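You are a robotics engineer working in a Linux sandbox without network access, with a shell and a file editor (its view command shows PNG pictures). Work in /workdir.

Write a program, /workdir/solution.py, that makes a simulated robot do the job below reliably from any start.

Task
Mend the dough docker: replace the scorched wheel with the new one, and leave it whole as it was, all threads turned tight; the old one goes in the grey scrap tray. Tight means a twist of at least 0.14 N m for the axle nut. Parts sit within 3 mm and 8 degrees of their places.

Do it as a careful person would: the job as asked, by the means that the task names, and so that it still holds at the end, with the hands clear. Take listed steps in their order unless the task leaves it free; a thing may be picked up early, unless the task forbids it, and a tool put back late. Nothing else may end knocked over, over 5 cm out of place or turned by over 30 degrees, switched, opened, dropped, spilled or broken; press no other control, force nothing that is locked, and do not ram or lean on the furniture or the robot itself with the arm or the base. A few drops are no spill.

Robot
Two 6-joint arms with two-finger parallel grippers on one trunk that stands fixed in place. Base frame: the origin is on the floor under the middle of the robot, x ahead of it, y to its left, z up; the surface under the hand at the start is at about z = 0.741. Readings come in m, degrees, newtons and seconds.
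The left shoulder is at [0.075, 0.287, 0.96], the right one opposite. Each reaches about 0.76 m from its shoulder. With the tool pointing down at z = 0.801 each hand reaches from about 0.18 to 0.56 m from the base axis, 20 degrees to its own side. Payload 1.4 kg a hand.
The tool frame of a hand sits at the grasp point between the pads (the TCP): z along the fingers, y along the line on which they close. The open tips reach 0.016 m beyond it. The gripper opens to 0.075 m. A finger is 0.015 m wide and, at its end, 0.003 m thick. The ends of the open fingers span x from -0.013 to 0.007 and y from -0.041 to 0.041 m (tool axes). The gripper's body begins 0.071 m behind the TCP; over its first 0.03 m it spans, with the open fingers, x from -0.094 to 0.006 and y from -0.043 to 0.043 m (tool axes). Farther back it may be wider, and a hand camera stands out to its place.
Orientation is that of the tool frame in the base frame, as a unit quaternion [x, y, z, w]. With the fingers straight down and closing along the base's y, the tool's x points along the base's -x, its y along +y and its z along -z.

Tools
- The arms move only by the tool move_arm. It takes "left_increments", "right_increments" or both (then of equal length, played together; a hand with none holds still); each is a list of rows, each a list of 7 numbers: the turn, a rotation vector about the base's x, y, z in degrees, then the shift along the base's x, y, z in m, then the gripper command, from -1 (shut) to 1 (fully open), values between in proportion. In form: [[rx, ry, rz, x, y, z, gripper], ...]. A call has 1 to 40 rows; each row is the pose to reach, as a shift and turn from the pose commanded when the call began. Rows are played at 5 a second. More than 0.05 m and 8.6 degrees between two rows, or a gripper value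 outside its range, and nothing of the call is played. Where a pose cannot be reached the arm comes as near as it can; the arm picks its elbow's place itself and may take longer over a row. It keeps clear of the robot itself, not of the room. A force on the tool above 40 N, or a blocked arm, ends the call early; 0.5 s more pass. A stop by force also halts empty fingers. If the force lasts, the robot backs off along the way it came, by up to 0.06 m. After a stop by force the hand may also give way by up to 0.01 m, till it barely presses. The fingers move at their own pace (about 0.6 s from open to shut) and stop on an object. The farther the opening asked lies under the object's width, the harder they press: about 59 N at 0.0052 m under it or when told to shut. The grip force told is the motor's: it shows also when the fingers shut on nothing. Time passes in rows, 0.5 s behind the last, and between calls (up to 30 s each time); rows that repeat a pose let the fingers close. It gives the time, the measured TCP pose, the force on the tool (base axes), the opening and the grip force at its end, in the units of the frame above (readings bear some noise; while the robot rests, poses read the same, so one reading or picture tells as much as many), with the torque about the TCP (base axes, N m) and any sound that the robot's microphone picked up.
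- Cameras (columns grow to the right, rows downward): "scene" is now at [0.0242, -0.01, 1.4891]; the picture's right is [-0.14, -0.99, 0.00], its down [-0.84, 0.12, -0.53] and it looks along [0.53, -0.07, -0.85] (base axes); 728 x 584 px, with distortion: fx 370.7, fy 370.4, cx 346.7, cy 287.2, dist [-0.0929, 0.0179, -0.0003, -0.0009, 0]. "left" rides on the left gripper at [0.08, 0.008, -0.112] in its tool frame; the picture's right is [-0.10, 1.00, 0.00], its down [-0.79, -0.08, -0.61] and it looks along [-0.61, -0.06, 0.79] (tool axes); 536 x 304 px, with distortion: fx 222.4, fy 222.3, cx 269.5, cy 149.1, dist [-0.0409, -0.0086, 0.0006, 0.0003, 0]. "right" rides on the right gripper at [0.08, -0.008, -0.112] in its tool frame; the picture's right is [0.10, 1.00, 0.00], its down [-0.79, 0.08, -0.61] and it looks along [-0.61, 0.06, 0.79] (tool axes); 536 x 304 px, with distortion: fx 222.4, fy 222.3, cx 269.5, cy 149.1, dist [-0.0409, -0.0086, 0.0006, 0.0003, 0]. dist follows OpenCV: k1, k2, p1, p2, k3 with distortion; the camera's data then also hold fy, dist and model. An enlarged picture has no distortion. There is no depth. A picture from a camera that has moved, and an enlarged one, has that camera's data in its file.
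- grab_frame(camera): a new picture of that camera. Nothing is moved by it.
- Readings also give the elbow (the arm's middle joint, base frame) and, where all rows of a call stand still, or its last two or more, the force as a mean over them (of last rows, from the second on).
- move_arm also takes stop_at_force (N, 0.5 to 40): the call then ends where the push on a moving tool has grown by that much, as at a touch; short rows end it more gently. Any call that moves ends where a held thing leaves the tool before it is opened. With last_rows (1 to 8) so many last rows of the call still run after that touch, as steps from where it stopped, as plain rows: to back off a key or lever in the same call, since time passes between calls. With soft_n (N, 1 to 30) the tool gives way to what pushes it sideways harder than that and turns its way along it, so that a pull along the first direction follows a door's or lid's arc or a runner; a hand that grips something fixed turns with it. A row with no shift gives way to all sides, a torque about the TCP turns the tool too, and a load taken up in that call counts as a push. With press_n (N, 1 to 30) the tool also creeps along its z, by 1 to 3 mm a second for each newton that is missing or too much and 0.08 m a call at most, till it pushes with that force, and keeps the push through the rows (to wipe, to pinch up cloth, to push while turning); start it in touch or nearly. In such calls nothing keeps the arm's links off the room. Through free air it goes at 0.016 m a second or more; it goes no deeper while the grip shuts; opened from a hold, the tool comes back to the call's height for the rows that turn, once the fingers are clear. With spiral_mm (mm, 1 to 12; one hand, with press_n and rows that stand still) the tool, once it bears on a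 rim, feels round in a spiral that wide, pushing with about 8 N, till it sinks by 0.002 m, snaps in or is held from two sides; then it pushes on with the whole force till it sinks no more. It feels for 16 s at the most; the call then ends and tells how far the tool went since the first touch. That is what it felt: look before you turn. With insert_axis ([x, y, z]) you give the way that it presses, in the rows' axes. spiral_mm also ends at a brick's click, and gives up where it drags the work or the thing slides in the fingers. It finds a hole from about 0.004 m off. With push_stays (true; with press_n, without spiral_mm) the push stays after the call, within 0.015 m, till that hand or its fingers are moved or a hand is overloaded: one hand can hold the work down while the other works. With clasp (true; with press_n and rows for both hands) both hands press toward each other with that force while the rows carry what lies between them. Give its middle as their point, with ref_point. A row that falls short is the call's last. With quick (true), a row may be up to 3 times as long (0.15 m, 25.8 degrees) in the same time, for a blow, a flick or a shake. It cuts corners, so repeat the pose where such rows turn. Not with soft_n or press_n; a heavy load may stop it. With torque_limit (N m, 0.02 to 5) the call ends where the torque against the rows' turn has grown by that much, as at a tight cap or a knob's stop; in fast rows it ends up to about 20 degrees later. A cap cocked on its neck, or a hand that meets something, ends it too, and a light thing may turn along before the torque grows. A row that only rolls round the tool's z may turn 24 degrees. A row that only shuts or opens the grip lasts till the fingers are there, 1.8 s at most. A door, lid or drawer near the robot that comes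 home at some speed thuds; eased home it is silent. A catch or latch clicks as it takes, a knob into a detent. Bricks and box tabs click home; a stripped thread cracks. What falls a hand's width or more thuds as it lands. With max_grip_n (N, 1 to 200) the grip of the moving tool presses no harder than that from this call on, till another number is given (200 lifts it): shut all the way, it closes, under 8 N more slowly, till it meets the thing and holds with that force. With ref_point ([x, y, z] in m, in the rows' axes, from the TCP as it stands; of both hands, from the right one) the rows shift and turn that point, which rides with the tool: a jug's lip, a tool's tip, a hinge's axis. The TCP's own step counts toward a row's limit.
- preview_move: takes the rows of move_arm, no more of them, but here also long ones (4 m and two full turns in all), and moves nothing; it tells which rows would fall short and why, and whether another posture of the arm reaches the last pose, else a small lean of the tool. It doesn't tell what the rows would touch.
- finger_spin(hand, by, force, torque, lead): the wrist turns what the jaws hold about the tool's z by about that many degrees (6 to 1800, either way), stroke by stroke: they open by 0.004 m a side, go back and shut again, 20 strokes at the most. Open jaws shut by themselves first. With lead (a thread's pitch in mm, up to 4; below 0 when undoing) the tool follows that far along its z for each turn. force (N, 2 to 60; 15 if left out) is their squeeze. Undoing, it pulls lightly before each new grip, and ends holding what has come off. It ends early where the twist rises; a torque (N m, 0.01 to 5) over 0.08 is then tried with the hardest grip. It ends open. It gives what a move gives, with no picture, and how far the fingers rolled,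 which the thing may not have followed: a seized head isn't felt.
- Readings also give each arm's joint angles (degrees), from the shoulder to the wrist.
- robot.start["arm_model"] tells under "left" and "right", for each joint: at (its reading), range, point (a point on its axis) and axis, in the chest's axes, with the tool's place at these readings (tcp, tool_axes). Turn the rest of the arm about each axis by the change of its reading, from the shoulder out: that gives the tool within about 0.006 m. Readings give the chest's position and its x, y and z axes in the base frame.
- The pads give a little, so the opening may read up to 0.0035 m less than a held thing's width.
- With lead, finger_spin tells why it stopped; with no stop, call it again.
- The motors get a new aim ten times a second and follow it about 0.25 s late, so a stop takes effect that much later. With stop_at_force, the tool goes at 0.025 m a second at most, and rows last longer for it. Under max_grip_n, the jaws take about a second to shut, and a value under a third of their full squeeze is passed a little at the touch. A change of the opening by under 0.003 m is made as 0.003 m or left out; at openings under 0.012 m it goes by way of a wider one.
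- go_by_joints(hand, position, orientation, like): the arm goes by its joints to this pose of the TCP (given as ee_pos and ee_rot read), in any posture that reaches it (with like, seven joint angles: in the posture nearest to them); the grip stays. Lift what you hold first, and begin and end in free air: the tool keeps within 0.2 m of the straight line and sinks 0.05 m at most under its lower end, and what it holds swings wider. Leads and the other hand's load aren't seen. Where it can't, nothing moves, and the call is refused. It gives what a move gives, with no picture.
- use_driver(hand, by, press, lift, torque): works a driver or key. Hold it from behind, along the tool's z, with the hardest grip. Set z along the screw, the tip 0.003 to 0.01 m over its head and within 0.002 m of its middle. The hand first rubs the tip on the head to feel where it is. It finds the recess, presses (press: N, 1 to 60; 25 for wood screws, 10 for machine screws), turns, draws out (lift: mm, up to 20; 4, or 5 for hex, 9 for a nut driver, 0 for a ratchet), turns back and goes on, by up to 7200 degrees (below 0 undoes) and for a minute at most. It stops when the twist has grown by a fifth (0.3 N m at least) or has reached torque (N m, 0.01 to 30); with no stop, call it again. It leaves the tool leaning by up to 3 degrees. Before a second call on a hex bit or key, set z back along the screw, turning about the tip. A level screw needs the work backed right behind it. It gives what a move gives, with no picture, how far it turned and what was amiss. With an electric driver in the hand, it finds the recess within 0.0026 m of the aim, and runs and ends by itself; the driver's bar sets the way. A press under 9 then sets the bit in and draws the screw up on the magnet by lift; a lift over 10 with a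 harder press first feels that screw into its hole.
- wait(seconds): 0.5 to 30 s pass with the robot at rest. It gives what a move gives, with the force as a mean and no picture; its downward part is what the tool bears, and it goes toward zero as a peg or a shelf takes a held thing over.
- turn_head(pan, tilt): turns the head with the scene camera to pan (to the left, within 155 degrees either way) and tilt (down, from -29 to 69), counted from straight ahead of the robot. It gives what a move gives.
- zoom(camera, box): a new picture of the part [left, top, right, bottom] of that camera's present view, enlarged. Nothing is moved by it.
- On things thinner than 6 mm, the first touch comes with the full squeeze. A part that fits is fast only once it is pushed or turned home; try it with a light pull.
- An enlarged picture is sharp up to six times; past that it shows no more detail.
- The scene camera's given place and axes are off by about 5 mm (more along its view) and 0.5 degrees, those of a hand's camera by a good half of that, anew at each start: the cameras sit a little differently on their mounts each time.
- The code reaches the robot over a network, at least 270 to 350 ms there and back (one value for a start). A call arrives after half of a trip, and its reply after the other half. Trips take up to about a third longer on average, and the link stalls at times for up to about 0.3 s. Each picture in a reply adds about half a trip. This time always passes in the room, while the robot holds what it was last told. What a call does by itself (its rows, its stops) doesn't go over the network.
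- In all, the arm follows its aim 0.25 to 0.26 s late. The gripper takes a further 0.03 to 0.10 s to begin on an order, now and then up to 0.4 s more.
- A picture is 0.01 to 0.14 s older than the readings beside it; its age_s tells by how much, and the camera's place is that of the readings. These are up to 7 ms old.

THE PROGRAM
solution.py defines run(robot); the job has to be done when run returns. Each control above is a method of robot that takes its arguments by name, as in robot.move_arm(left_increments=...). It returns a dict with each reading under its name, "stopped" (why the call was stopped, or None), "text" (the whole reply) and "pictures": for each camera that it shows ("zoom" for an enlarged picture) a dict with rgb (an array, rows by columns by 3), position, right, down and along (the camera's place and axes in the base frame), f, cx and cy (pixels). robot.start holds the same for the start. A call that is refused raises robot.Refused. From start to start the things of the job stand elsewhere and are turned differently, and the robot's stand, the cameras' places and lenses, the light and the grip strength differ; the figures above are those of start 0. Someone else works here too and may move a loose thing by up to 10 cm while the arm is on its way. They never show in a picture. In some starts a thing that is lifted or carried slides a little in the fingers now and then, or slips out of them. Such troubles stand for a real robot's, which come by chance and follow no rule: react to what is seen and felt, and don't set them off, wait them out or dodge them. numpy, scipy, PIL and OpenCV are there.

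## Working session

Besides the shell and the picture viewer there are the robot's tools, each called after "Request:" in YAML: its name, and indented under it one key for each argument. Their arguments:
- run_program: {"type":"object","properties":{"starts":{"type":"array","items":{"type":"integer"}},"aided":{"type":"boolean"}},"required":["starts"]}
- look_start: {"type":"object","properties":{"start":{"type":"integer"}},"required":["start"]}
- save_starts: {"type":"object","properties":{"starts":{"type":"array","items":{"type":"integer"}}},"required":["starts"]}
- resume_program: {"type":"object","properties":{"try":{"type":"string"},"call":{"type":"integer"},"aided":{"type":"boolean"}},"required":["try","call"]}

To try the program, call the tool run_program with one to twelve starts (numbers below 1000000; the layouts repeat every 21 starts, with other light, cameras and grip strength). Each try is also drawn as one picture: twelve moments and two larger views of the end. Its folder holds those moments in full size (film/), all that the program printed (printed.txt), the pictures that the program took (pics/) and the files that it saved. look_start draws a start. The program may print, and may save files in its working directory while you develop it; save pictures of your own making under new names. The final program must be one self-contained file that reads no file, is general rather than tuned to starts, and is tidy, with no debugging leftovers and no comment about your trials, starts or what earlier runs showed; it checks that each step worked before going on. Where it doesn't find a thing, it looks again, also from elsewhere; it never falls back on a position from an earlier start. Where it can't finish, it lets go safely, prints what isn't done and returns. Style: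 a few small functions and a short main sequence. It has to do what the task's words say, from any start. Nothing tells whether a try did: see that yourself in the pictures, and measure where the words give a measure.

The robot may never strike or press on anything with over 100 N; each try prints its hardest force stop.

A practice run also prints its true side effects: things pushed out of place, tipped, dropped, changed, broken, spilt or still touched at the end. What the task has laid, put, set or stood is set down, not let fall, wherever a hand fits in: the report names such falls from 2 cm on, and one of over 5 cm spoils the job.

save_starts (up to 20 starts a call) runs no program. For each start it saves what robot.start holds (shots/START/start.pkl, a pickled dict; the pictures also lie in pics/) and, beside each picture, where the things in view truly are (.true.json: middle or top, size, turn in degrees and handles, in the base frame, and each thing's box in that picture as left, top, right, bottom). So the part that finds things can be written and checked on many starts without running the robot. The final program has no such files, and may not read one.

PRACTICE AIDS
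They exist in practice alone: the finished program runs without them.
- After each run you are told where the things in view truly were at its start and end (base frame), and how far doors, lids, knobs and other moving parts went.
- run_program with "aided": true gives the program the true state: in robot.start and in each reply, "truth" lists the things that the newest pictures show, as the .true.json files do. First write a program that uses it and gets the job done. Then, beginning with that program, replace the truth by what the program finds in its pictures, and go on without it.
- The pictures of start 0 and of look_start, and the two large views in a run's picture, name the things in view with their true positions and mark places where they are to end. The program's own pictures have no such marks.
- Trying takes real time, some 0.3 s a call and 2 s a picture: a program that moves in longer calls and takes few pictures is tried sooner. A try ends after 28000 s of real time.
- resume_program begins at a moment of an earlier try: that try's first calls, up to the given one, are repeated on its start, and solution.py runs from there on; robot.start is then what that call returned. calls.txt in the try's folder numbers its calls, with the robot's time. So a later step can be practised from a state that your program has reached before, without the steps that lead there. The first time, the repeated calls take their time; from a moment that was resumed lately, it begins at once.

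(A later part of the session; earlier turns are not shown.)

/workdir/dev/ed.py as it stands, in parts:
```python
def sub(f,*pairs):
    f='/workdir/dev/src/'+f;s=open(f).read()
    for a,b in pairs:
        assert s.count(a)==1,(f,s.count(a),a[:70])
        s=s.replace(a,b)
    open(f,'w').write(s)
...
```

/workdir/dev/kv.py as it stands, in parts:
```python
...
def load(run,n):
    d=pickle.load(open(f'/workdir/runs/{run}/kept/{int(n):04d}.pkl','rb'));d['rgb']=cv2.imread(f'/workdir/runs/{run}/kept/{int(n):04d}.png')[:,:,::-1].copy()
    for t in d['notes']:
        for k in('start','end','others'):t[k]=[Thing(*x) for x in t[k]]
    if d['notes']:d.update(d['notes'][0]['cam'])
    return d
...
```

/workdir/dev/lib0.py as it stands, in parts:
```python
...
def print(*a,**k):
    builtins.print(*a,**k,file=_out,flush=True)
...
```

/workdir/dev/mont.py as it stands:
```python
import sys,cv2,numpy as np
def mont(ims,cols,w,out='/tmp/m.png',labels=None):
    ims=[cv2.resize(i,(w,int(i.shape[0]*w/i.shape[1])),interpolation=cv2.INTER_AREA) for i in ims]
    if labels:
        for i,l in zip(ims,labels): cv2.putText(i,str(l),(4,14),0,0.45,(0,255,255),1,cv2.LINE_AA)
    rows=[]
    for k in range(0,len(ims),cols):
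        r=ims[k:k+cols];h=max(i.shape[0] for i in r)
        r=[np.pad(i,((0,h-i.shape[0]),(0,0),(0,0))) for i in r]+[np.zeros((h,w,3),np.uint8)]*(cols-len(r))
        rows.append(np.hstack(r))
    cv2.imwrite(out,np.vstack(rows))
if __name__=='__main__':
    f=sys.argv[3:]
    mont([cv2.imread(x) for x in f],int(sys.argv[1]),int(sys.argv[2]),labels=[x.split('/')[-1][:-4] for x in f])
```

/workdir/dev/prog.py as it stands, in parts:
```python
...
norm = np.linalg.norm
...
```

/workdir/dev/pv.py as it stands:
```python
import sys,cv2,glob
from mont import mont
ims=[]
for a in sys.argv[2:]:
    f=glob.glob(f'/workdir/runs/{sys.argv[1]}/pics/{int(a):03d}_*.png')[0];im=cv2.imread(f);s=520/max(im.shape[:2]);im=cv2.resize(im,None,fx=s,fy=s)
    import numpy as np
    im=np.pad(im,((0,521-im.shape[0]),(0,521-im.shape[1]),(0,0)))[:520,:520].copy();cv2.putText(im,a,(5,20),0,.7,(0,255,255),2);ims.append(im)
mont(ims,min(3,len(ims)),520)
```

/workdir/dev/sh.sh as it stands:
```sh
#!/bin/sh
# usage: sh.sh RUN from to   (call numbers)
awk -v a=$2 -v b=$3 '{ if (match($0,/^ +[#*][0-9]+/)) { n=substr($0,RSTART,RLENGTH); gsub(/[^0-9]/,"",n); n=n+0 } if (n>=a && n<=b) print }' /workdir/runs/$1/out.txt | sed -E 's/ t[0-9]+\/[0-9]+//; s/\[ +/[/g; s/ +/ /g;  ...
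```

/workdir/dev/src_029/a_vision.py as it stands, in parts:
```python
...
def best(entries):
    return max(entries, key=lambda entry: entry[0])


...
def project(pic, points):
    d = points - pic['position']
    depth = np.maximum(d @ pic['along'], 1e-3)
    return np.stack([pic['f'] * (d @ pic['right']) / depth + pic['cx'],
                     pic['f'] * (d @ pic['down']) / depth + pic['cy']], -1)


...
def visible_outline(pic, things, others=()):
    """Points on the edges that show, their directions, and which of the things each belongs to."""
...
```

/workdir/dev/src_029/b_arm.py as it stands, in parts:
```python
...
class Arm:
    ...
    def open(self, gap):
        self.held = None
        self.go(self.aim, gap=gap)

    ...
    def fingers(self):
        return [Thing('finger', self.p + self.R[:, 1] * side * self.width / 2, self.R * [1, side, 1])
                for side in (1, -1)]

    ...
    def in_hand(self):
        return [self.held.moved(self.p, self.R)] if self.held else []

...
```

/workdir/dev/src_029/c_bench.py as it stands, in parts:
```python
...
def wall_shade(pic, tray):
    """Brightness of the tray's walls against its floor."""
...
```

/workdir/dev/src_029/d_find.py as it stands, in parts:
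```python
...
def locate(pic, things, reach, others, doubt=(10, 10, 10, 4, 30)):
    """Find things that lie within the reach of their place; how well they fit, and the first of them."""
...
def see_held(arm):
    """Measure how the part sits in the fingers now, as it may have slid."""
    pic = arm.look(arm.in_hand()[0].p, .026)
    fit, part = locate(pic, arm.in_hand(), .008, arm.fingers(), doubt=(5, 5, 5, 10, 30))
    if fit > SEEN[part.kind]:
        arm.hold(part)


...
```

View /tmp/m.png

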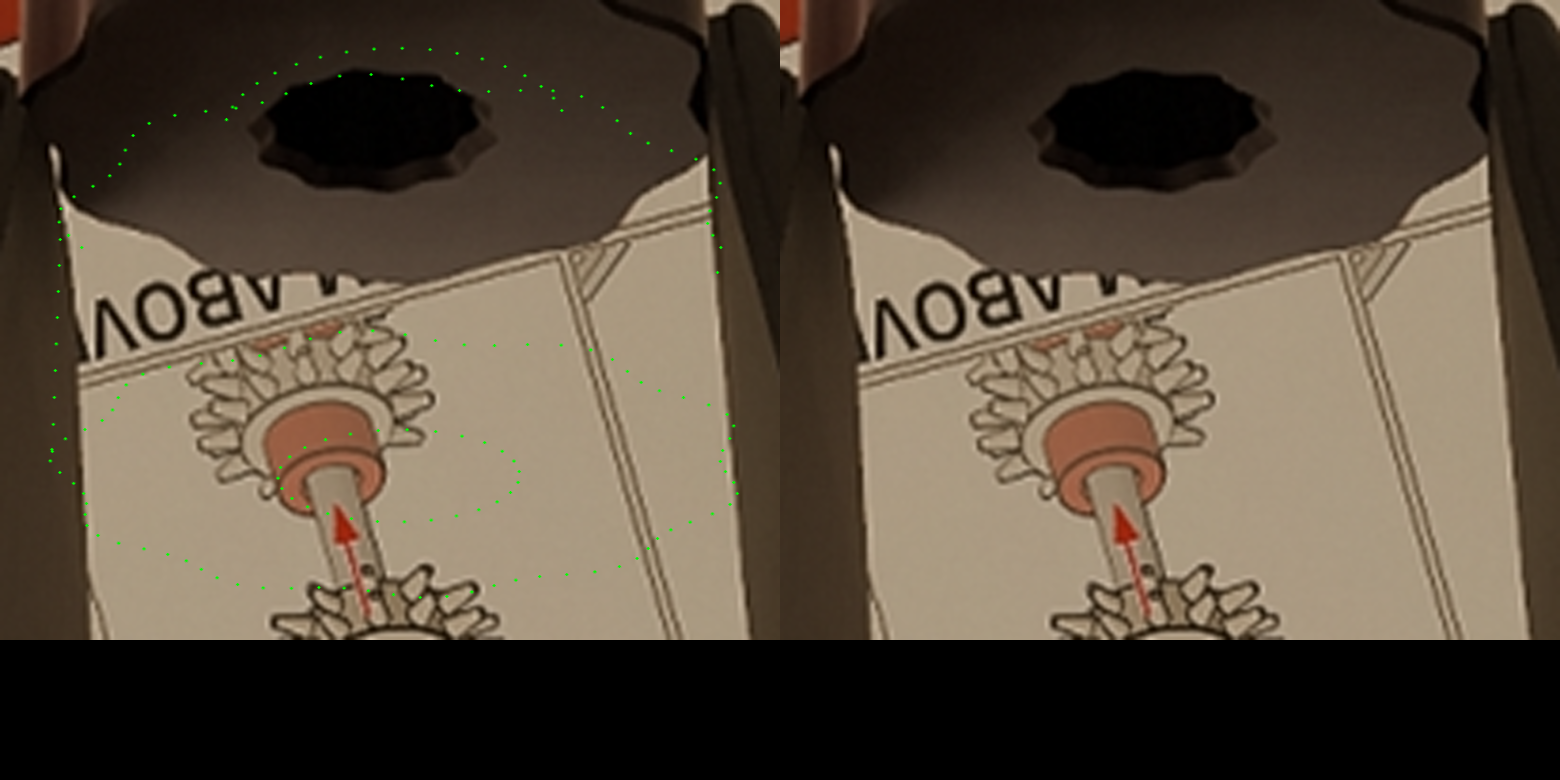

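```bash
cd /workdir/dev; ./sh.sh 029_start57 503 525 200; python3 pv.py 029_start57 521 522 539 586 608 625; grep -n "INJ\|slid" ../runs/029_start57/printed.txt ../runs/029_start57/calls.txt | head
```

```text
 #503 l open p [415.7 311.8 904.5] lag [-0.5 0.2 0.1] h2 F [0.0 0.5 -0.3] Mz 0.00 w 68.0 
 #504 l rise p [415.7 311.7 955.5] lag [-0.5 0.3 4.1] h2 F [-2.6 0.2 -1.9] Mz 0.04 w 68.0 
 #505 l travel p [416.1 311.3 949.3] lag [-0.6 0.4 2.2] h2 F [1.5 -0.2 1.2] Mz 0.02 w 68.0 
 *506 see_axle spacer score 0.30 fit 0.35 p [423.3 311.0 880.3] tilt [-0.0 1.0] yaw -163
 *506 see_axle spacer score 0.30 fit 0.35 p [423.3 311.0 880.3] tilt [0.0 1.0] yaw -142
 *506 see_axle spacer score 0.48 fit 0.59 p [423.5 311.5 879.9] tilt [-0.5 0.3] yaw -139
 lean [3.3 0.3 0.0] p [422.9 311.9 879.8]
 *506 lift_over wheel score 0.57 fit 0.69 p [422.8 312.0 891.7] tilt [0.3 -0.1] yaw -134
 *506 lift_over wheel score 0.55 fit 0.68 p [422.8 312.0 891.7] tilt [0.3 -0.1] yaw -134
 lift 0.01
== 13 put_nut_on () call 506 t866 real 2557s cpu 82s
 way way_to_take nut ('left', '[347.9 402.8 756.8]', 'swing 0', 30, '[25.0 30.0]')
 #508 l rise p [415.7 311.6 952.8] lag [-0.2 0.1 6.4] h1 F [-0.9 0.9 -0.7] Mz -0.01 w 68.0 
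 #509 l travel p [344.7 401.8 957.4] lag [-2.2 -0.8 1.8] h19 F [3.0 0.5 0.3] Mz 0.02 w 47.9 
 #510 l travel p [343.3 402.3 808.1] lag [-0.8 -1.3 0.5] h19 F [-2.0 0.6 1.3] Mz 0.02 w 47.9 
 *511 see_loose nut score 0.79 fit 0.83 p [348.5 402.2 756.4] tilt [0.1 -0.3] yaw 21
 looks axle nut True face [57.5 44.0 34.0] rel -0.61 -0.74 -0.76
 lean [2.9 0.1 0.0] p [348.6 401.9 756.4]
 #512 l settle p [344.2 400.8 773.8] lag [-1.0 -0.7 0.4] h19 F [1.0 0.5 0.1] Mz -0.01 w 47.9 
 #513 l lower p [343.8 399.5 769.4] lag [-1.6 -0.1 0.8] h18 F [0.0 0.9 1.6] Mz -0.07 w 47.9 
 #514 l lower p [342.4 399.2 766.6] lag [-0.8 0.8 1.6] h18 F [-2.0 -1.5 1.0] Mz 0.00 w 47.9 
 #515 l settle p [342.4 399.7 766.6] lag [0.0 1.2 1.6] h19 F [-1.3 0.0 1.0] Mz -0.03 w 47.9 
 #516 l shut_on p [343.2 400.5 766.7] lag [-0.8 0.4 1.5] h19 F [-0.8 -0.3 0.5] Mz -0.03 w 30.4 
 #517 l rise p [340.3 399.7 791.3] lag [2.1 1.2 5.0] h19 F [-1.7 0.0 -1.6] Mz 0.03 w 30.4 
 #518 l rise p [341.0 400.1 954.1] lag [1.4 0.8 5.1] h19 F [-0.8 -2.0 -2.5] Mz 0.03 w 30.3 
 #519 l travel p [415.0 312.5 955.1] lag [2.3 -0.7 4.1] h2 F [-3.2 -0.4 -1.2] Mz -0.01 w 30.3 
 #520 l travel p [417.2 311.9 946.5] lag [0.1 -0.1 0.4] h2 F [0.1 0.6 0.1] Mz 0.02 w 30.3 
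 *521 see_held nut score 0.32 fit 0.32 p [428.9 312.4 931.9] tilt [-0.1 -0.0] yaw 41
 *521 see_held nut score 0.30 fit 0.28 p [425.5 313.2 935.2] tilt [-4.5 3.1] yaw 43
 *522 see_axle wheel score 0.42 fit 0.53 p [422.7 309.9 891.5] tilt [-0.1 1.0] yaw -135
 *522 see_axle wheel score 0.43 fit 0.53 p [422.8 309.9 891.5] tilt [-0.1 1.0] yaw -135
 *523 see_axle wheel score 0.41 fit 0.53 p [422.5 310.2 891.6] tilt [-0.0 0.2] yaw -134
 *523 see_axle wheel score 0.45 fit 0.53 p [422.5 310.2 891.6] tilt [-0.0 0.2] yaw -134
 *524 see_axle wheel score 0.44 fit 0.53 p [422.6 310.0 891.6] tilt [-0.1 1.0] yaw -135
 *524 see_axle wheel score 0.44 fit 0.52 p [422.6 310.0 891.6] tilt [-0.1 1.0] yaw -135
 lean [3.9 0.2 0.0] p [422.6 310.9 891.6]
 #525 l lower p [417.1 311.8 940.2] lag [0.4 -1.1 2.7] h1 F [3.2 -0.7 0.2] Mz 0.06 w 30.4 Traceback (most recent call last):
  File "/workdir/dev/pv.py", line 5, in <module>
    f=glob.glob(f'/workdir/runs/{sys.argv[1]}/pics/{int(a):03d}_*.png')[0];im=cv2.imread(f);s=520/max(im.shape[:2]);im=cv2.resize(im,None,fx=s,fy=s)
      ~~~~~~~~~~~~~~~~~~~~~~~~~~~~~~~~~~~~~~~~~~~~~~~~~~~~~~~~~~~~~~~~~^^^
IndexError: list index out of range
```

View /tmp/m.png

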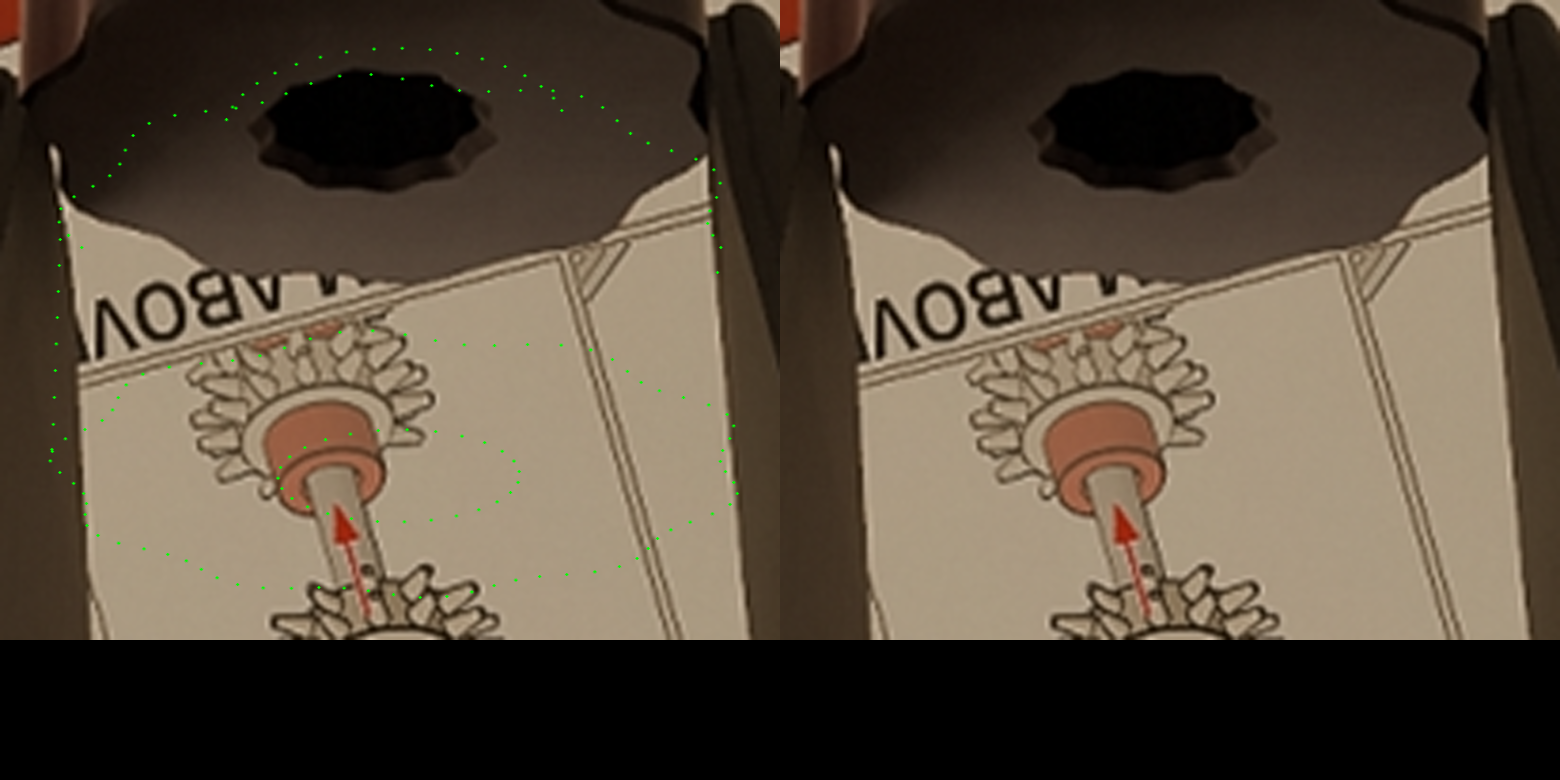

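```bash
cd /workdir/dev; cat > t28.py <<'E'
from kv import *
ims=[]
for n in (521,539,586,608):
    p=load('029_start57',n);t=p['notes'][0]
    fit,part=locate(p,t['start'],.02,t['others'],doubt=(5,5,5,10,30))
    print(n,fit,(part.p-t['start'][0].p)*1e3,np.degrees(part.R[:2,2]))
    im=np.ascontiguousarray(p['rgb'][:,:,::-1]);P,*_=visible_outline(p,[part],t['others'])
    for u in project(p,P):cv2.circle(im,tuple(int(x) for x in u),1,(0,255,0),-1)
    ims.append(cv2.resize(im,(520,520)))
mont(ims,2,520)
E
python3 t28.py
python3 - <<'E'
import glob,pickle,numpy as np
out=[]
for f in glob.glob('/workdir/runs/02[4-9]*/kept/*.pkl'):
    d=pickle.load(open(f,'rb'))
    for t in d['notes'][:1]:
        if t['who']=='see_held':
            v=(t['end'][0][1]-t['start'][0][1])*1e3
            if np.linalg.norm(v)>4 or t['fit']<.55:out.append((f[14:],t['start'][0][0],round(float(t['fit']),2),v.round(1)))
for o in sorted(out,key=lambda o:o[0]):print(*o)
E
```

```text
521 0.7466251099796551 [-7.5 -0.7 -7.5] [0.4 1.2]
539 0.7875146044435787 [ -5.8  -0.1 -13.8] [-1.1 -1.1]
586 0.8101862206123014 [-6.3 -0.3 -5.8] [-0.6 -0.5]
608 0.7678138315435425 [-6.9 -0.0 -7.7] [-0.2  0.6]
025_start21/kept/0361.pkl wheel 0.83 [-2.8  2.3  1.8]
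025_start21/kept/0450.pkl wheel 0.81 [-3.6  3.6  2.4]
025_start21/kept/0494.pkl spacer 0.88 [-2.9  2.5  2.1]
025_start21/kept/0537.pkl wheel 0.82 [-2.9  2.2  2.2]
025_start21/kept/0571.pkl nut 0.76 [-4.8  4.6  3.1]
025_start22/kept/0432.pkl spacer 0.88 [-3.2  2.1  2.1]
025_start22/kept/0435.pkl spacer 0.85 [-3.2  1.8  1.7]
025_start24/kept/0315.pkl wheel 0.78 [-3.2  1.6  1.9]
025_start24/kept/0373.pkl spacer 0.91 [-3.2  1.4  2.2]
025_start24/kept/0590.pkl nut 0.77 [-3.7  1.4  1.5]
025_start29/kept/0333.pkl wheel 0.81 [-3.9  0.4  2. ]
025_start29/kept/0337.pkl wheel 0.76 [-3.6  0.7  1.8]
025_start29/kept/0463.pkl spacer 0.87 [-6.6  1.   3.1]
025_start29/kept/0466.pkl spacer 0.85 [-3.6  0.3  1.8]
025_start29/kept/0604.pkl nut 0.53 [-1.4  0.   1. ]
025_start29/kept/0607.pkl nut 0.54 [-0.2  0.  -0.1]
025_start30/kept/0320.pkl wheel 0.78 [-3.3  1.3  2. ]
025_start30/kept/0454.pkl spacer 0.86 [-5.6  2.6  2.9]
025_start30/kept/0458.pkl spacer 0.86 [-6.5  2.7  3.7]
025_start30/kept/0529.pkl nut 0.78 [-3.2  1.5  1.9]
025_start32/kept/0398.pkl spacer 0.89 [-3.7  0.2  1.8]
025_start32/kept/0479.pkl spacer 0.88 [-3.7  0.6  1.7]
025_start32/kept/0519.pkl wheel 0.81 [-3.5  0.3  1.9]
025_start33/kept/0398.pkl spacer 0.81 [-3.3  1.6  1.9]
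025_start33/kept/0469.pkl wheel 0.77 [-3.3  1.7  1.9]
025_start33/kept/0506.pkl spacer 0.81 [-5.5  3.   3.5]
025_start33/kept/0510.pkl spacer 0.85 [-3.4  1.5  1.7]
025_start34/kept/0317.pkl wheel 0.78 [-3.1  1.8  2. ]
025_start34/kept/0361.pkl spacer 0.81 [-5.9  3.6  3.4]
025_start34/kept/0365.pkl spacer 0.83 [-6.1  3.5  3.7]
025_start34/kept/0409.pkl wheel 0.81 [-3.3  1.8  1.7]
025_start34/kept/0470.pkl spacer 0.85 [-5.3  3.   3. ]
025_start34/kept/0506.pkl wheel 0.77 [-5.   2.6  2.9]
025_start36/kept/0336.pkl spacer 0.89 [-6.1  0.3  3.1]
025_start36/kept/0557.pkl nut 0.81 [-3.8 -0.1  1.9]
025_start37/kept/0481.pkl wheel 0.73 [-3.5  1.3  1.8]
025_start39/kept/0403.pkl wheel 0.78 [-3.3  1.4  2. ]
025_start39/kept/0448.pkl spacer 0.91 [-6.   2.1  3.4]
025_start39/kept/0503.pkl wheel 0.83 [-3.6  1.4  1.6]
025_start39/kept/0541.pkl spacer 0.91 [-6.3  2.   3.4]
026_start19/kept/0374.pkl wheel 0.79 [-3.5  0.6  2. ]
026_start19/kept/0461.pkl wheel 0.78 [-3.8  0.5  2. ]
026_start19/kept/0496.pkl spacer 0.81 [-6.7  1.   3.1]
026_start19/kept/0537.pkl wheel 0.77 [-3.7  0.5  1.7]
026_start21/kept/0378.pkl spacer 0.82 [-5.2  3.5  3.1]
026_start21/kept/0381.pkl spacer 0.85 [-5.9  3.9  3.6]
026_start21/kept/0384.pkl spacer 0.88 [-3.3  1.9  1.9]
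026_start21/kept/0388.pkl spacer 0.9 [-5.6  4.3  3.7]
026_start21/kept/0439.pkl wheel 0.81 [-3.8  2.7  2.5]
026_start21/kept/0443.pkl wheel 0.79 [-2.9  2.3  1.9]
026_start21/kept/0480.pkl spacer 0.91 [-5.1  3.5  2.9]
026_start21/kept/0484.pkl spacer 0.92 [-5.9  4.1  3.2]
028_start41/kept/0488.pkl spacer 0.84 [-6.2  2.7  3.7]
028_start41/kept/0526.pkl wheel 0.77 [-3.3  1.5  1.9]
028_start43/kept/0336.pkl wheel 0.75 [-3.5  2.5  2.4]
028_start43/kept/0339.pkl wheel 0.75 [-3.   2.3  1.7]
028_start43/kept/0386.pkl spacer 0.88 [-3.   2.   2.1]
028_start43/kept/0469.pkl spacer 0.89 [-3.5  2.1  2.4]
028_start43/kept/0473.pkl spacer 0.9 [-3.4  2.1  1.7]
028_start43/kept/0552.pkl nut 0.76 [-3.   1.9  1.9]
028_start44/kept/0318.pkl wheel 0.7 [-3.4  1.8  1.5]
028_start44/kept/0412.pkl wheel 0.67 [-3.5  1.6  1.7]
028_start44/kept/0416.pkl wheel 0.66 [-3.1  2.   2. ]
028_start44/kept/0455.pkl spacer 0.87 [-5.9  2.9  3. ]
028_start45/kept/0317.pkl wheel 0.75 [-3.5  1.7  1.6]
028_start45/kept/0359.pkl spacer 0.82 [-5.1  2.3  2.7]
028_start45/kept/0449.pkl spacer 0.83 [-5.9  3.   3. ]
028_start45/kept/0522.pkl nut 0.77 [-3.5  1.4  1.7]
028_start46/kept/0338.pkl spacer 0.83 [-6.   3.3  3.1]
028_start46/kept/0342.pkl spacer 0.85 [-3.5  1.9  1.6]
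028_start46/kept/0423.pkl spacer 0.87 [-4.1  2.5  2.5]
028_start48/kept/0293.pkl wheel 0.74 [-3.6  1.3  1.7]
028_start48/kept/0333.pkl spacer 0.85 [-3.4  1.2  1.8]
028_start48/kept/0337.pkl spacer 0.87 [-3.5  1.2  1.6]
028_start48/kept/0417.pkl spacer 0.84 [-5.9  2.8  3.4]
028_start48/kept/0421.pkl spacer 0.84 [-6.9  2.7  3.6]
028_start48/kept/0491.pkl nut 0.78 [-3.7  1.7  2. ]
028_start48/kept/0494.pkl nut 0.75 [-3.3  1.5  1.7]
028_start48/kept/0751.pkl nut 0.77 [-3.6  1.4  1.9]
028_start50/kept/0317.pkl wheel 0.72 [-3.5  0.4  1.9]
028_start50/kept/0321.pkl wheel 0.72 [-3.4  0.3  2. ]
028_start50/kept/0478.pkl wheel 0.68 [-3.8  0.2  2.3]
028_start50/kept/0482.pkl wheel 0.72 [-3.5  0.6  2. ]
028_start51/kept/0422.pkl spacer 0.83 [-3.2  1.6  1.9]
028_start51/kept/0493.pkl nut 0.75 [-3.4  1.6  1.7]
028_start53/kept/0286.pkl wheel 0.74 [-4.   0.7  1.7]
028_start53/kept/0330.pkl spacer 0.85 [-5.3  0.6  2.8]
028_start53/kept/0333.pkl spacer 0.86 [-3.5  0.4  2.1]
028_start53/kept/0416.pkl spacer 0.84 [-7.   1.3  3.4]
028_start53/kept/0482.pkl nut 0.8 [-3.7  0.2  1.5]
028_start57/kept/0360.pkl spacer 0.84 [-6.7  0.3  3.8]
028_start57/kept/0363.pkl spacer 0.84 [-3.6 -0.1  2.2]
028_start57/kept/0406.pkl wheel 0.72 [-3.6  0.   1.7]
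028_start57/kept/0442.pkl spacer 0.82 [-6.8 -0.3  3.5]
028_start57/kept/0485.pkl wheel 0.72 [-3.6  0.1  1.8]
028_start57/kept/0517.pkl nut 0.8 [-3.7 -0.2  1.5]
028_start59/kept/0306.pkl wheel 0.8 [-3.7  0.5  1.8]
028_start59/kept/0309.pkl wheel 0.8 [-3.8  0.5  1.5]
028_start59/kept/0443.pkl spacer 0.86 [-6.7  0.9  3.3]
028_start61/kept/0395.pkl spacer 0.83 [-4.3  1.1  2.1]
028_start61/kept/0398.pkl spacer 0.81 [-3.5  0.5  2. ]
028_start61/kept/0443.pkl wheel 0.69 [-3.5  0.6  2. ]
028_start61/kept/0481.pkl spacer 0.82 [-3.7  0.6  2. ]
028_start61/kept/0561.pkl nut 0.81 [-3.3  0.8  2.1]
029_start45/kept/0379.pkl spacer 0.84 [-6.   2.7  3.2]
029_start45/kept/0383.pkl spacer 0.82 [-3.4  1.6  1.7]
029_start45/kept/0460.pkl spacer 0.85 [-5.5  2.8  2.8]
029_start45/kept/0535.pkl nut 0.69 [-3.5  1.8  1.8]
029_start48/kept/0415.pkl spacer 0.87 [-6.4  2.7  3.1]
029_start48/kept/0460.pkl wheel 0.71 [-3.3  1.4  1.8]
029_start48/kept/0513.pkl spacer 0.84 [-5.5  2.7  2.6]
029_start48/kept/0518.pkl spacer 0.88 [-3.2  1.4  2. ]
029_start48/kept/0592.pkl nut 0.8 [-3.7  1.6  1.8]
029_start50/kept/0335.pkl wheel 0.7 [-3.7  0.3  2.2]
029_start50/kept/0338.pkl wheel 0.71 [-3.7  0.3  1.6]
029_start50/kept/0380.pkl spacer 0.88 [-5.9  0.3  3.2]
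029_start50/kept/0382.pkl spacer 0.88 [-3.6  0.4  1.8]
029_start50/kept/0384.pkl spacer 0.88 [-3.6  0.4  1.8]
029_start50/kept/0388.pkl spacer 0.89 [-3.6  0.4  1.8]
029_start50/kept/0467.pkl spacer 0.82 [-3.7  0.5  2.1]
029_start50/kept/0529.pkl nut 0.68 [-3.8  0.3  2.2]
029_start50/kept/0533.pkl nut 0.7 [-3.7  0.3  2. ]
029_start57/kept/0374.pkl spacer 0.82 [-7.1  0.1  3.4]
029_start57/kept/0377.pkl spacer 0.83 [-3.7 -0.5  1.6]
029_start57/kept/0458.pkl spacer 0.81 [-7.   0.2  3.6]
029_start57/kept/0521.pkl nut 0.32 [-0.4  0.   0.2]
029_start57/kept/0539.pkl nut 0.24 [-0.8  0.4  0.9]
029_start57/kept/0554.pkl nut 0.3 [0.5 0.5 0.1]
029_start57/kept/0570.pkl nut 0.23 [ 2.4  0.2 -1.2]
029_start57/kept/0586.pkl nut 0.3 [ 2.5 -0.  -0.3]
029_start57/kept/0588.pkl nut 0.27 [ 0.5  0.2 -0.6]
029_start57/kept/0590.pkl nut 0.29 [-0.2 -0.4  0.9]
029_start57/kept/0592.pkl nut 0.26 [-1.1  0.3  0.3]
029_start57/kept/0594.pkl nut 0.26 [-1.9  0.   1.6]
029_start57/kept/0608.pkl nut 0.25 [-1.4  0.2  0.1]
029_start57/kept/0625.pkl nut 0.3 [-2.2  0.3  1.2]
029_start57/kept/0629.pkl nut 0.29 [ 1.8  0.3 -1.1]
029_start59/kept/0445.pkl spacer 0.84 [-6.6  0.7  2.9]
029_start59/kept/0449.pkl spacer 0.87 [-3.7  0.4  1.8]
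029_start59/kept/0520.pkl nut 0.71 [-4.   0.3  1.7]
029_start61/kept/0411.pkl spacer 0.81 [-6.5  1.3  3.6]
029_start61/kept/0415.pkl spacer 0.8 [-3.4  0.7  2. ]
029_start61/kept/0489.pkl spacer 0.74 [-4.2  1.   2.3]
029_start61/kept/0527.pkl wheel 0.7 [-3.5  1.   1.7]
029_start61/kept/0556.pkl nut 0.67 [-4.   0.4  1.6]
029_start63/kept/0403.pkl spacer 0.8 [-5.3  3.5  3.2]
029_start63/kept/0407.pkl spacer 0.85 [-5.7  4.   3.7]
029_start63/kept/0410.pkl spacer 0.83 [-3.1  1.8  1.8]
029_start63/kept/0575.pkl nut 0.72 [-3.2  1.9  2.1]
029_start64/kept/0505.pkl spacer 0.81 [-3.4  2.   1.9]
029_start64/kept/0508.pkl spacer 0.78 [-6.1  3.9  3.7]
029_start64/kept/0583.pkl nut 0.76 [-3.1  2.2  1.8]
029_start65/kept/0395.pkl spacer 0.83 [-5.4  3.3  2.8]
029_start65/kept/0407.pkl spacer 0.81 [-3.8  1.8  1.8]
029_start65/kept/0411.pkl spacer 0.81 [-5.5  3.2  3.5]
029_start65/kept/0579.pkl nut 0.79 [-3.3  1.9  1.7]
029_start66/kept/0375.pkl spacer 0.85 [-3.1  1.8  2. ]
029_start66/kept/0460.pkl spacer 0.84 [-3.8  1.9  2.3]
029_start66/kept/0541.pkl nut 0.66 [-3.2  1.8  1.9]
029_start67/kept/0311.pkl wheel 0.73 [-3.5  2.   2.1]
029_start67/kept/0356.pkl spacer 0.83 [-5.8  3.2  3. ]
029_start67/kept/0402.pkl wheel 0.72 [-3.1  2.1  1.6]
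029_start67/kept/0439.pkl spacer 0.81 [-5.9  3.2  3.1]
029_start67/kept/0474.pkl wheel 0.73 [-3.2  1.9  1.9]
029_start67/kept/0504.pkl nut 0.68 [-3.3  1.7  1.9]
029_start68/kept/0410.pkl spacer 0.84 [-6.3  2.6  3.6]
029_start68/kept/0413.pkl spacer 0.84 [-6.3  2.5  3.8]
029_start68/kept/0565.pkl nut 0.74 [-3.2  1.1  2.4]
```

View /tmp/m.png

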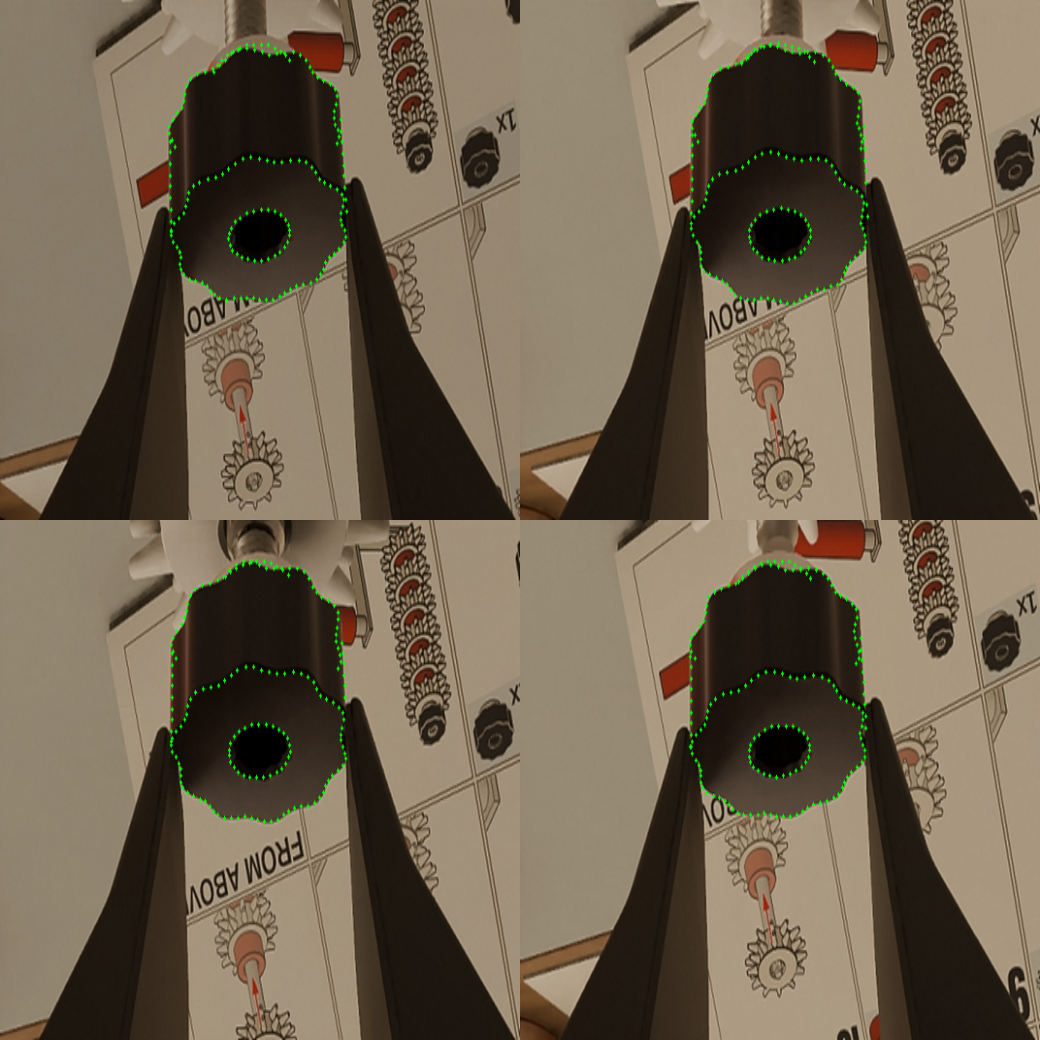

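```bash
cd /workdir/dev; python3 - <<'E'
from ed import *
sub('d_find.py',("    fit, part = locate(pic, arm.in_hand(), .008, arm.fingers(), doubt=(5, 5, 5, 10, 30))\n",
"    fit, part = best(locate(pic, arm.in_hand(), reach, arm.fingers(), (5, 5, 5, 10, 30)) for reach in (.008, .018))\n"))
E
./build.sh; ./sh.sh 029_start61 272 345 170 | grep -v "rise p\|lower p" ; cat > t29.py <<'E'
from kv import *
ims=[]
for a in sys.argv[1:]:
    s,n=a.split(':');p=load(s if '_' in s else '029_start'+s,n);t=p['notes'][0]
    im=np.ascontiguousarray(p['rgb'][:,:,::-1]);P,*_=visible_outline(p,t['end'],t['others'])
    for u in project(p,P):cv2.circle(im,tuple(int(x) for x in u),1,(0,255,0),-1)
    k=520/max(im.shape[:2]);im=cv2.resize(im,None,fx=k,fy=k);im=np.pad(im,((0,521-im.shape[0]),(0,521-im.shape[1]),(0,0)))[:520,:520].copy()
    cv2.putText(im,f"{a} {t['score']:.2f} {t['fit']:.2f} sh{wall_shade(p,t['end'][0]):.2f}",(5,20),0,.6,(0,255,255),2);ims.append(im)
mont(ims,3,520)
E
python3 t29.py 45:258 45:261 45:270 45:275 61:281 61:293
```

```text
== 7 scrap () call 272 t544 real 1941s cpu 60s
 way way_into_tray wheel ('left', '[558.4 -73.1 749.8]', 'swing 0', 30, '[10.9 30.0]')
 #274 l travel p [508.1 -39.7 946.8] lag [0.3 -1.0 4.5] h-37 F [-3.8 1.9 -0.8] Mz -0.02 w 52.0 
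 #275 l travel p [555.5 -65.1 811.1] lag [-3.1 -3.6 0.6] h-37 F [-2.8 2.4 -0.2] Mz -0.01 w 52.0 
 *276 see_tray tray score 0.72 fit 0.71 p [576.3 -79.8 746.4] tilt [0.8 -0.6] yaw 99
 way way_into_tray wheel ('left', '[576.3 -79.8 752.7]', 'swing -6', 38, '[8.5 30.0]')
 #279 l travel p [535.0 -62.9 951.7] lag [2.3 1.4 -0.4] h-42 F [6.1 -4.9 1.1] Mz 0.07 w 52.0 
 #280 l travel p [561.7 -74.1 803.2] lag [7.6 0.6 10.9] h-42 F [7.5 -5.9 -1.2] Mz 0.02 w 52.0 
 *281 see_tray tray score 0.76 fit 0.55 p [555.8 -91.3 745.4] tilt [-0.9 0.8] yaw 100
 way way_into_tray wheel ('left', '[553.2 -76.5 748.7]', 'swing 6', 30, '[10.8 30.0]')
 #284 l travel p [505.9 -46.3 957.1] lag [-3.0 1.6 -5.8] h-32 F [-1.7 2.7 0.3] Mz -0.05 w 52.0 
 #285 l travel p [542.1 -71.9 828.5] lag [0.0 0.0 0.0] h-32 F [-1.0 -0.3 0.7] Mz 0.00 w 52.0 ['left hand out of reach, approached as far as the arm can: row 15 (row 15: t
PRINT Snag: the left arm was stopped on its way.
 way way_into_tray wheel ('left', '[553.2 -76.5 748.7]', 'swing 6', 30, '[10.8 30.0]')
 #287 l travel p [556.8 -66.5 814.9] lag [-9.9 -6.2 -4.3] h-31 F [1.5 -1.1 -0.6] Mz 0.02 w 52.0 
 *288 see_tray tray score 0.68 fit 0.67 p [578.0 -79.7 745.0] tilt [-2.0 1.7] yaw 99
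 way way_into_tray wheel ('left', '[578.0 -79.7 752.7]', 'swing -6', 38, '[8.8 30.0]')
 #291 l travel p [533.4 -67.4 951.2] lag [5.6 6.0 0.1] h-42 F [-4.7 3.0 -1.8] Mz 0.05 w 52.0 
 #292 l travel p [564.0 -79.2 808.8] lag [7.0 5.8 5.3] h-42 F [0.6 -2.0 0.2] Mz 0.03 w 52.0 
 *293 see_tray tray score 0.76 fit 0.64 p [555.5 -89.7 747.6] tilt [2.3 -0.2] yaw 102
 way way_into_tray wheel ('left', '[552.3 -75.0 748.7]', 'swing 6', 30, '[10.8 30.0]')
 #296 l travel p [503.1 -50.4 948.9] lag [-1.1 3.2 2.4] h-32 F [3.7 -3.3 1.6] Mz -0.02 w 52.0 
 #297 l travel p [548.0 -70.5 813.4] lag [-2.0 -0.7 -2.8] h-31 F [-1.6 0.7 0.5] Mz 0.04 w 52.0 
 *298 see_tray tray score 0.69 fit 0.74 p [574.6 -83.3 741.6] tilt [-2.4 0.8] yaw 100
 way way_into_tray wheel ('left', '[574.6 -83.3 752.7]', 'swing -6', 38, '[9.1 30.0]')
 #301 l travel p [530.9 -67.2 953.8] lag [0.8 -1.7 -2.5] h-42 F [-2.2 2.4 -1.3] Mz 0.06 w 52.0 
 #302 l travel p [566.4 -76.0 813.0] lag [1.3 -0.9 1.1] h-42 F [2.8 -3.1 -1.2] Mz 0.00 w 52.0 
 *303 see_tray tray score 0.82 fit 0.69 p [556.5 -88.6 746.2] tilt [1.7 0.8] yaw 101
 way way_into_tray wheel ('left', '[553.6 -73.8 748.7]', 'swing 6', 30, '[11.0 30.0]')
 #306 l travel p [502.9 -47.9 948.3] lag [0.3 1.9 3.0] h-31 F [-4.4 4.2 -2.0] Mz -0.07 w 52.0 
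 #307 l travel p [549.1 -68.6 812.0] lag [-1.9 -1.4 -1.4] h-31 F [-3.1 2.0 -0.6] Mz 0.00 w 52.0 
 *308 see_tray tray score 0.77 fit 0.70 p [568.9 -83.4 744.2] tilt [0.6 -0.7] yaw 99
 way way_into_tray wheel ('left', '[568.9 -83.4 752.7]', 'swing -6', 38, '[8.8 30.0]')
 #311 l travel p [529.0 -71.5 954.5] lag [0.9 -1.4 -3.2] h-43 F [-5.5 4.6 -1.2] Mz -0.01 w 52.0 
 #312 l travel p [560.2 -76.1 809.9] lag [1.7 -0.8 4.2] h-43 F [0.9 -1.4 0.1] Mz 0.01 w 52.0 
 *313 see_tray tray score 0.80 fit 0.86 p [558.4 -89.2 746.2] tilt [-1.6 0.9] yaw 101
 way way_into_tray wheel ('left', '[555.6 -74.5 748.7]', 'swing 6', 30, '[10.9 30.0]')
 #316 l travel p [505.8 -43.0 951.7] lag [-0.6 0.3 -0.4] h-31 F [5.3 -4.3 1.5] Mz -0.03 w 52.0 
 #317 l travel p [551.2 -68.5 815.9] lag [-2.0 -2.2 -5.3] h-31 F [-1.1 2.6 0.8] Mz 0.01 w 52.0 
 *318 see_tray tray score 0.74 fit 0.70 p [571.2 -83.3 744.4] tilt [0.2 -0.8] yaw 99
 way way_into_tray wheel ('left', '[571.2 -83.3 752.7]', 'swing -6', 38, '[8.8 30.0]')
 #321 l travel p [535.7 -65.1 954.2] lag [0.6 0.3 -2.9] h-43 F [5.1 -4.4 1.8] Mz 0.05 w 52.0 
 #322 l travel p [564.1 -76.7 815.0] lag [0.2 -0.1 -0.9] h-42 F [2.7 -2.3 0.4] Mz 0.03 w 52.0 
 *323 see_tray tray score 0.85 fit 0.88 p [558.4 -88.6 746.0] tilt [-1.3 0.7] yaw 101
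PRINT Snag: the scorched wheel is not in the tray.
 way way_into_tray wheel ('left', '[555.6 -73.9 748.7]', 'swing 6', 30, '[10.9 30.0]')
 #326 l travel p [507.5 -40.5 948.7] lag [-2.3 -1.5 2.6] h-31 F [-2.9 4.0 -1.4] Mz -0.05 w 52.0 
 #327 l travel p [552.8 -66.8 811.7] lag [-3.6 -3.2 -1.1] h-31 F [-6.2 5.3 -0.1] Mz -0.05 w 52.0 
 *328 see_tray tray score 0.77 fit 0.74 p [572.9 -86.2 746.1] tilt [-1.1 2.4] yaw 98
 way way_into_tray wheel ('left', '[572.9 -86.2 752.7]', 'swing -6', 38, '[8.6 30.0]')
 #331 l travel p [533.6 -69.7 954.0] lag [0.4 1.9 -2.7] h-43 F [-5.4 4.0 -2.4] Mz 0.06 w 52.0 
 #332 l travel p [563.7 -83.8 819.0] lag [2.3 4.0 -4.9] h-43 F [6.5 -5.4 0.1] Mz 0.03 w 52.0 
 *333 see_tray tray score 0.86 fit 0.85 p [561.7 -89.5 746.0] tilt [-1.6 0.3] yaw 102
 #335 l settle p [552.6 -81.7 777.7] lag [2.2 -1.3 11.6] h-43 F [3.4 -2.4 -0.8] Mz 0.00 w 52.0 
 #336 l settle p [553.1 -82.8 778.4] lag [3.9 -1.5 10.9] h-43 F [-3.2 1.1 -0.4] Mz 0.00 w 52.0 
 #337 l settle p [557.1 -83.9 784.9] lag [1.5 -0.7 4.4] h-43 F [2.6 -1.4 -1.1] Mz 0.05 w 52.0 
 SIDE scrap tray 0.563 -0.076 0.757 y-79 t0
```

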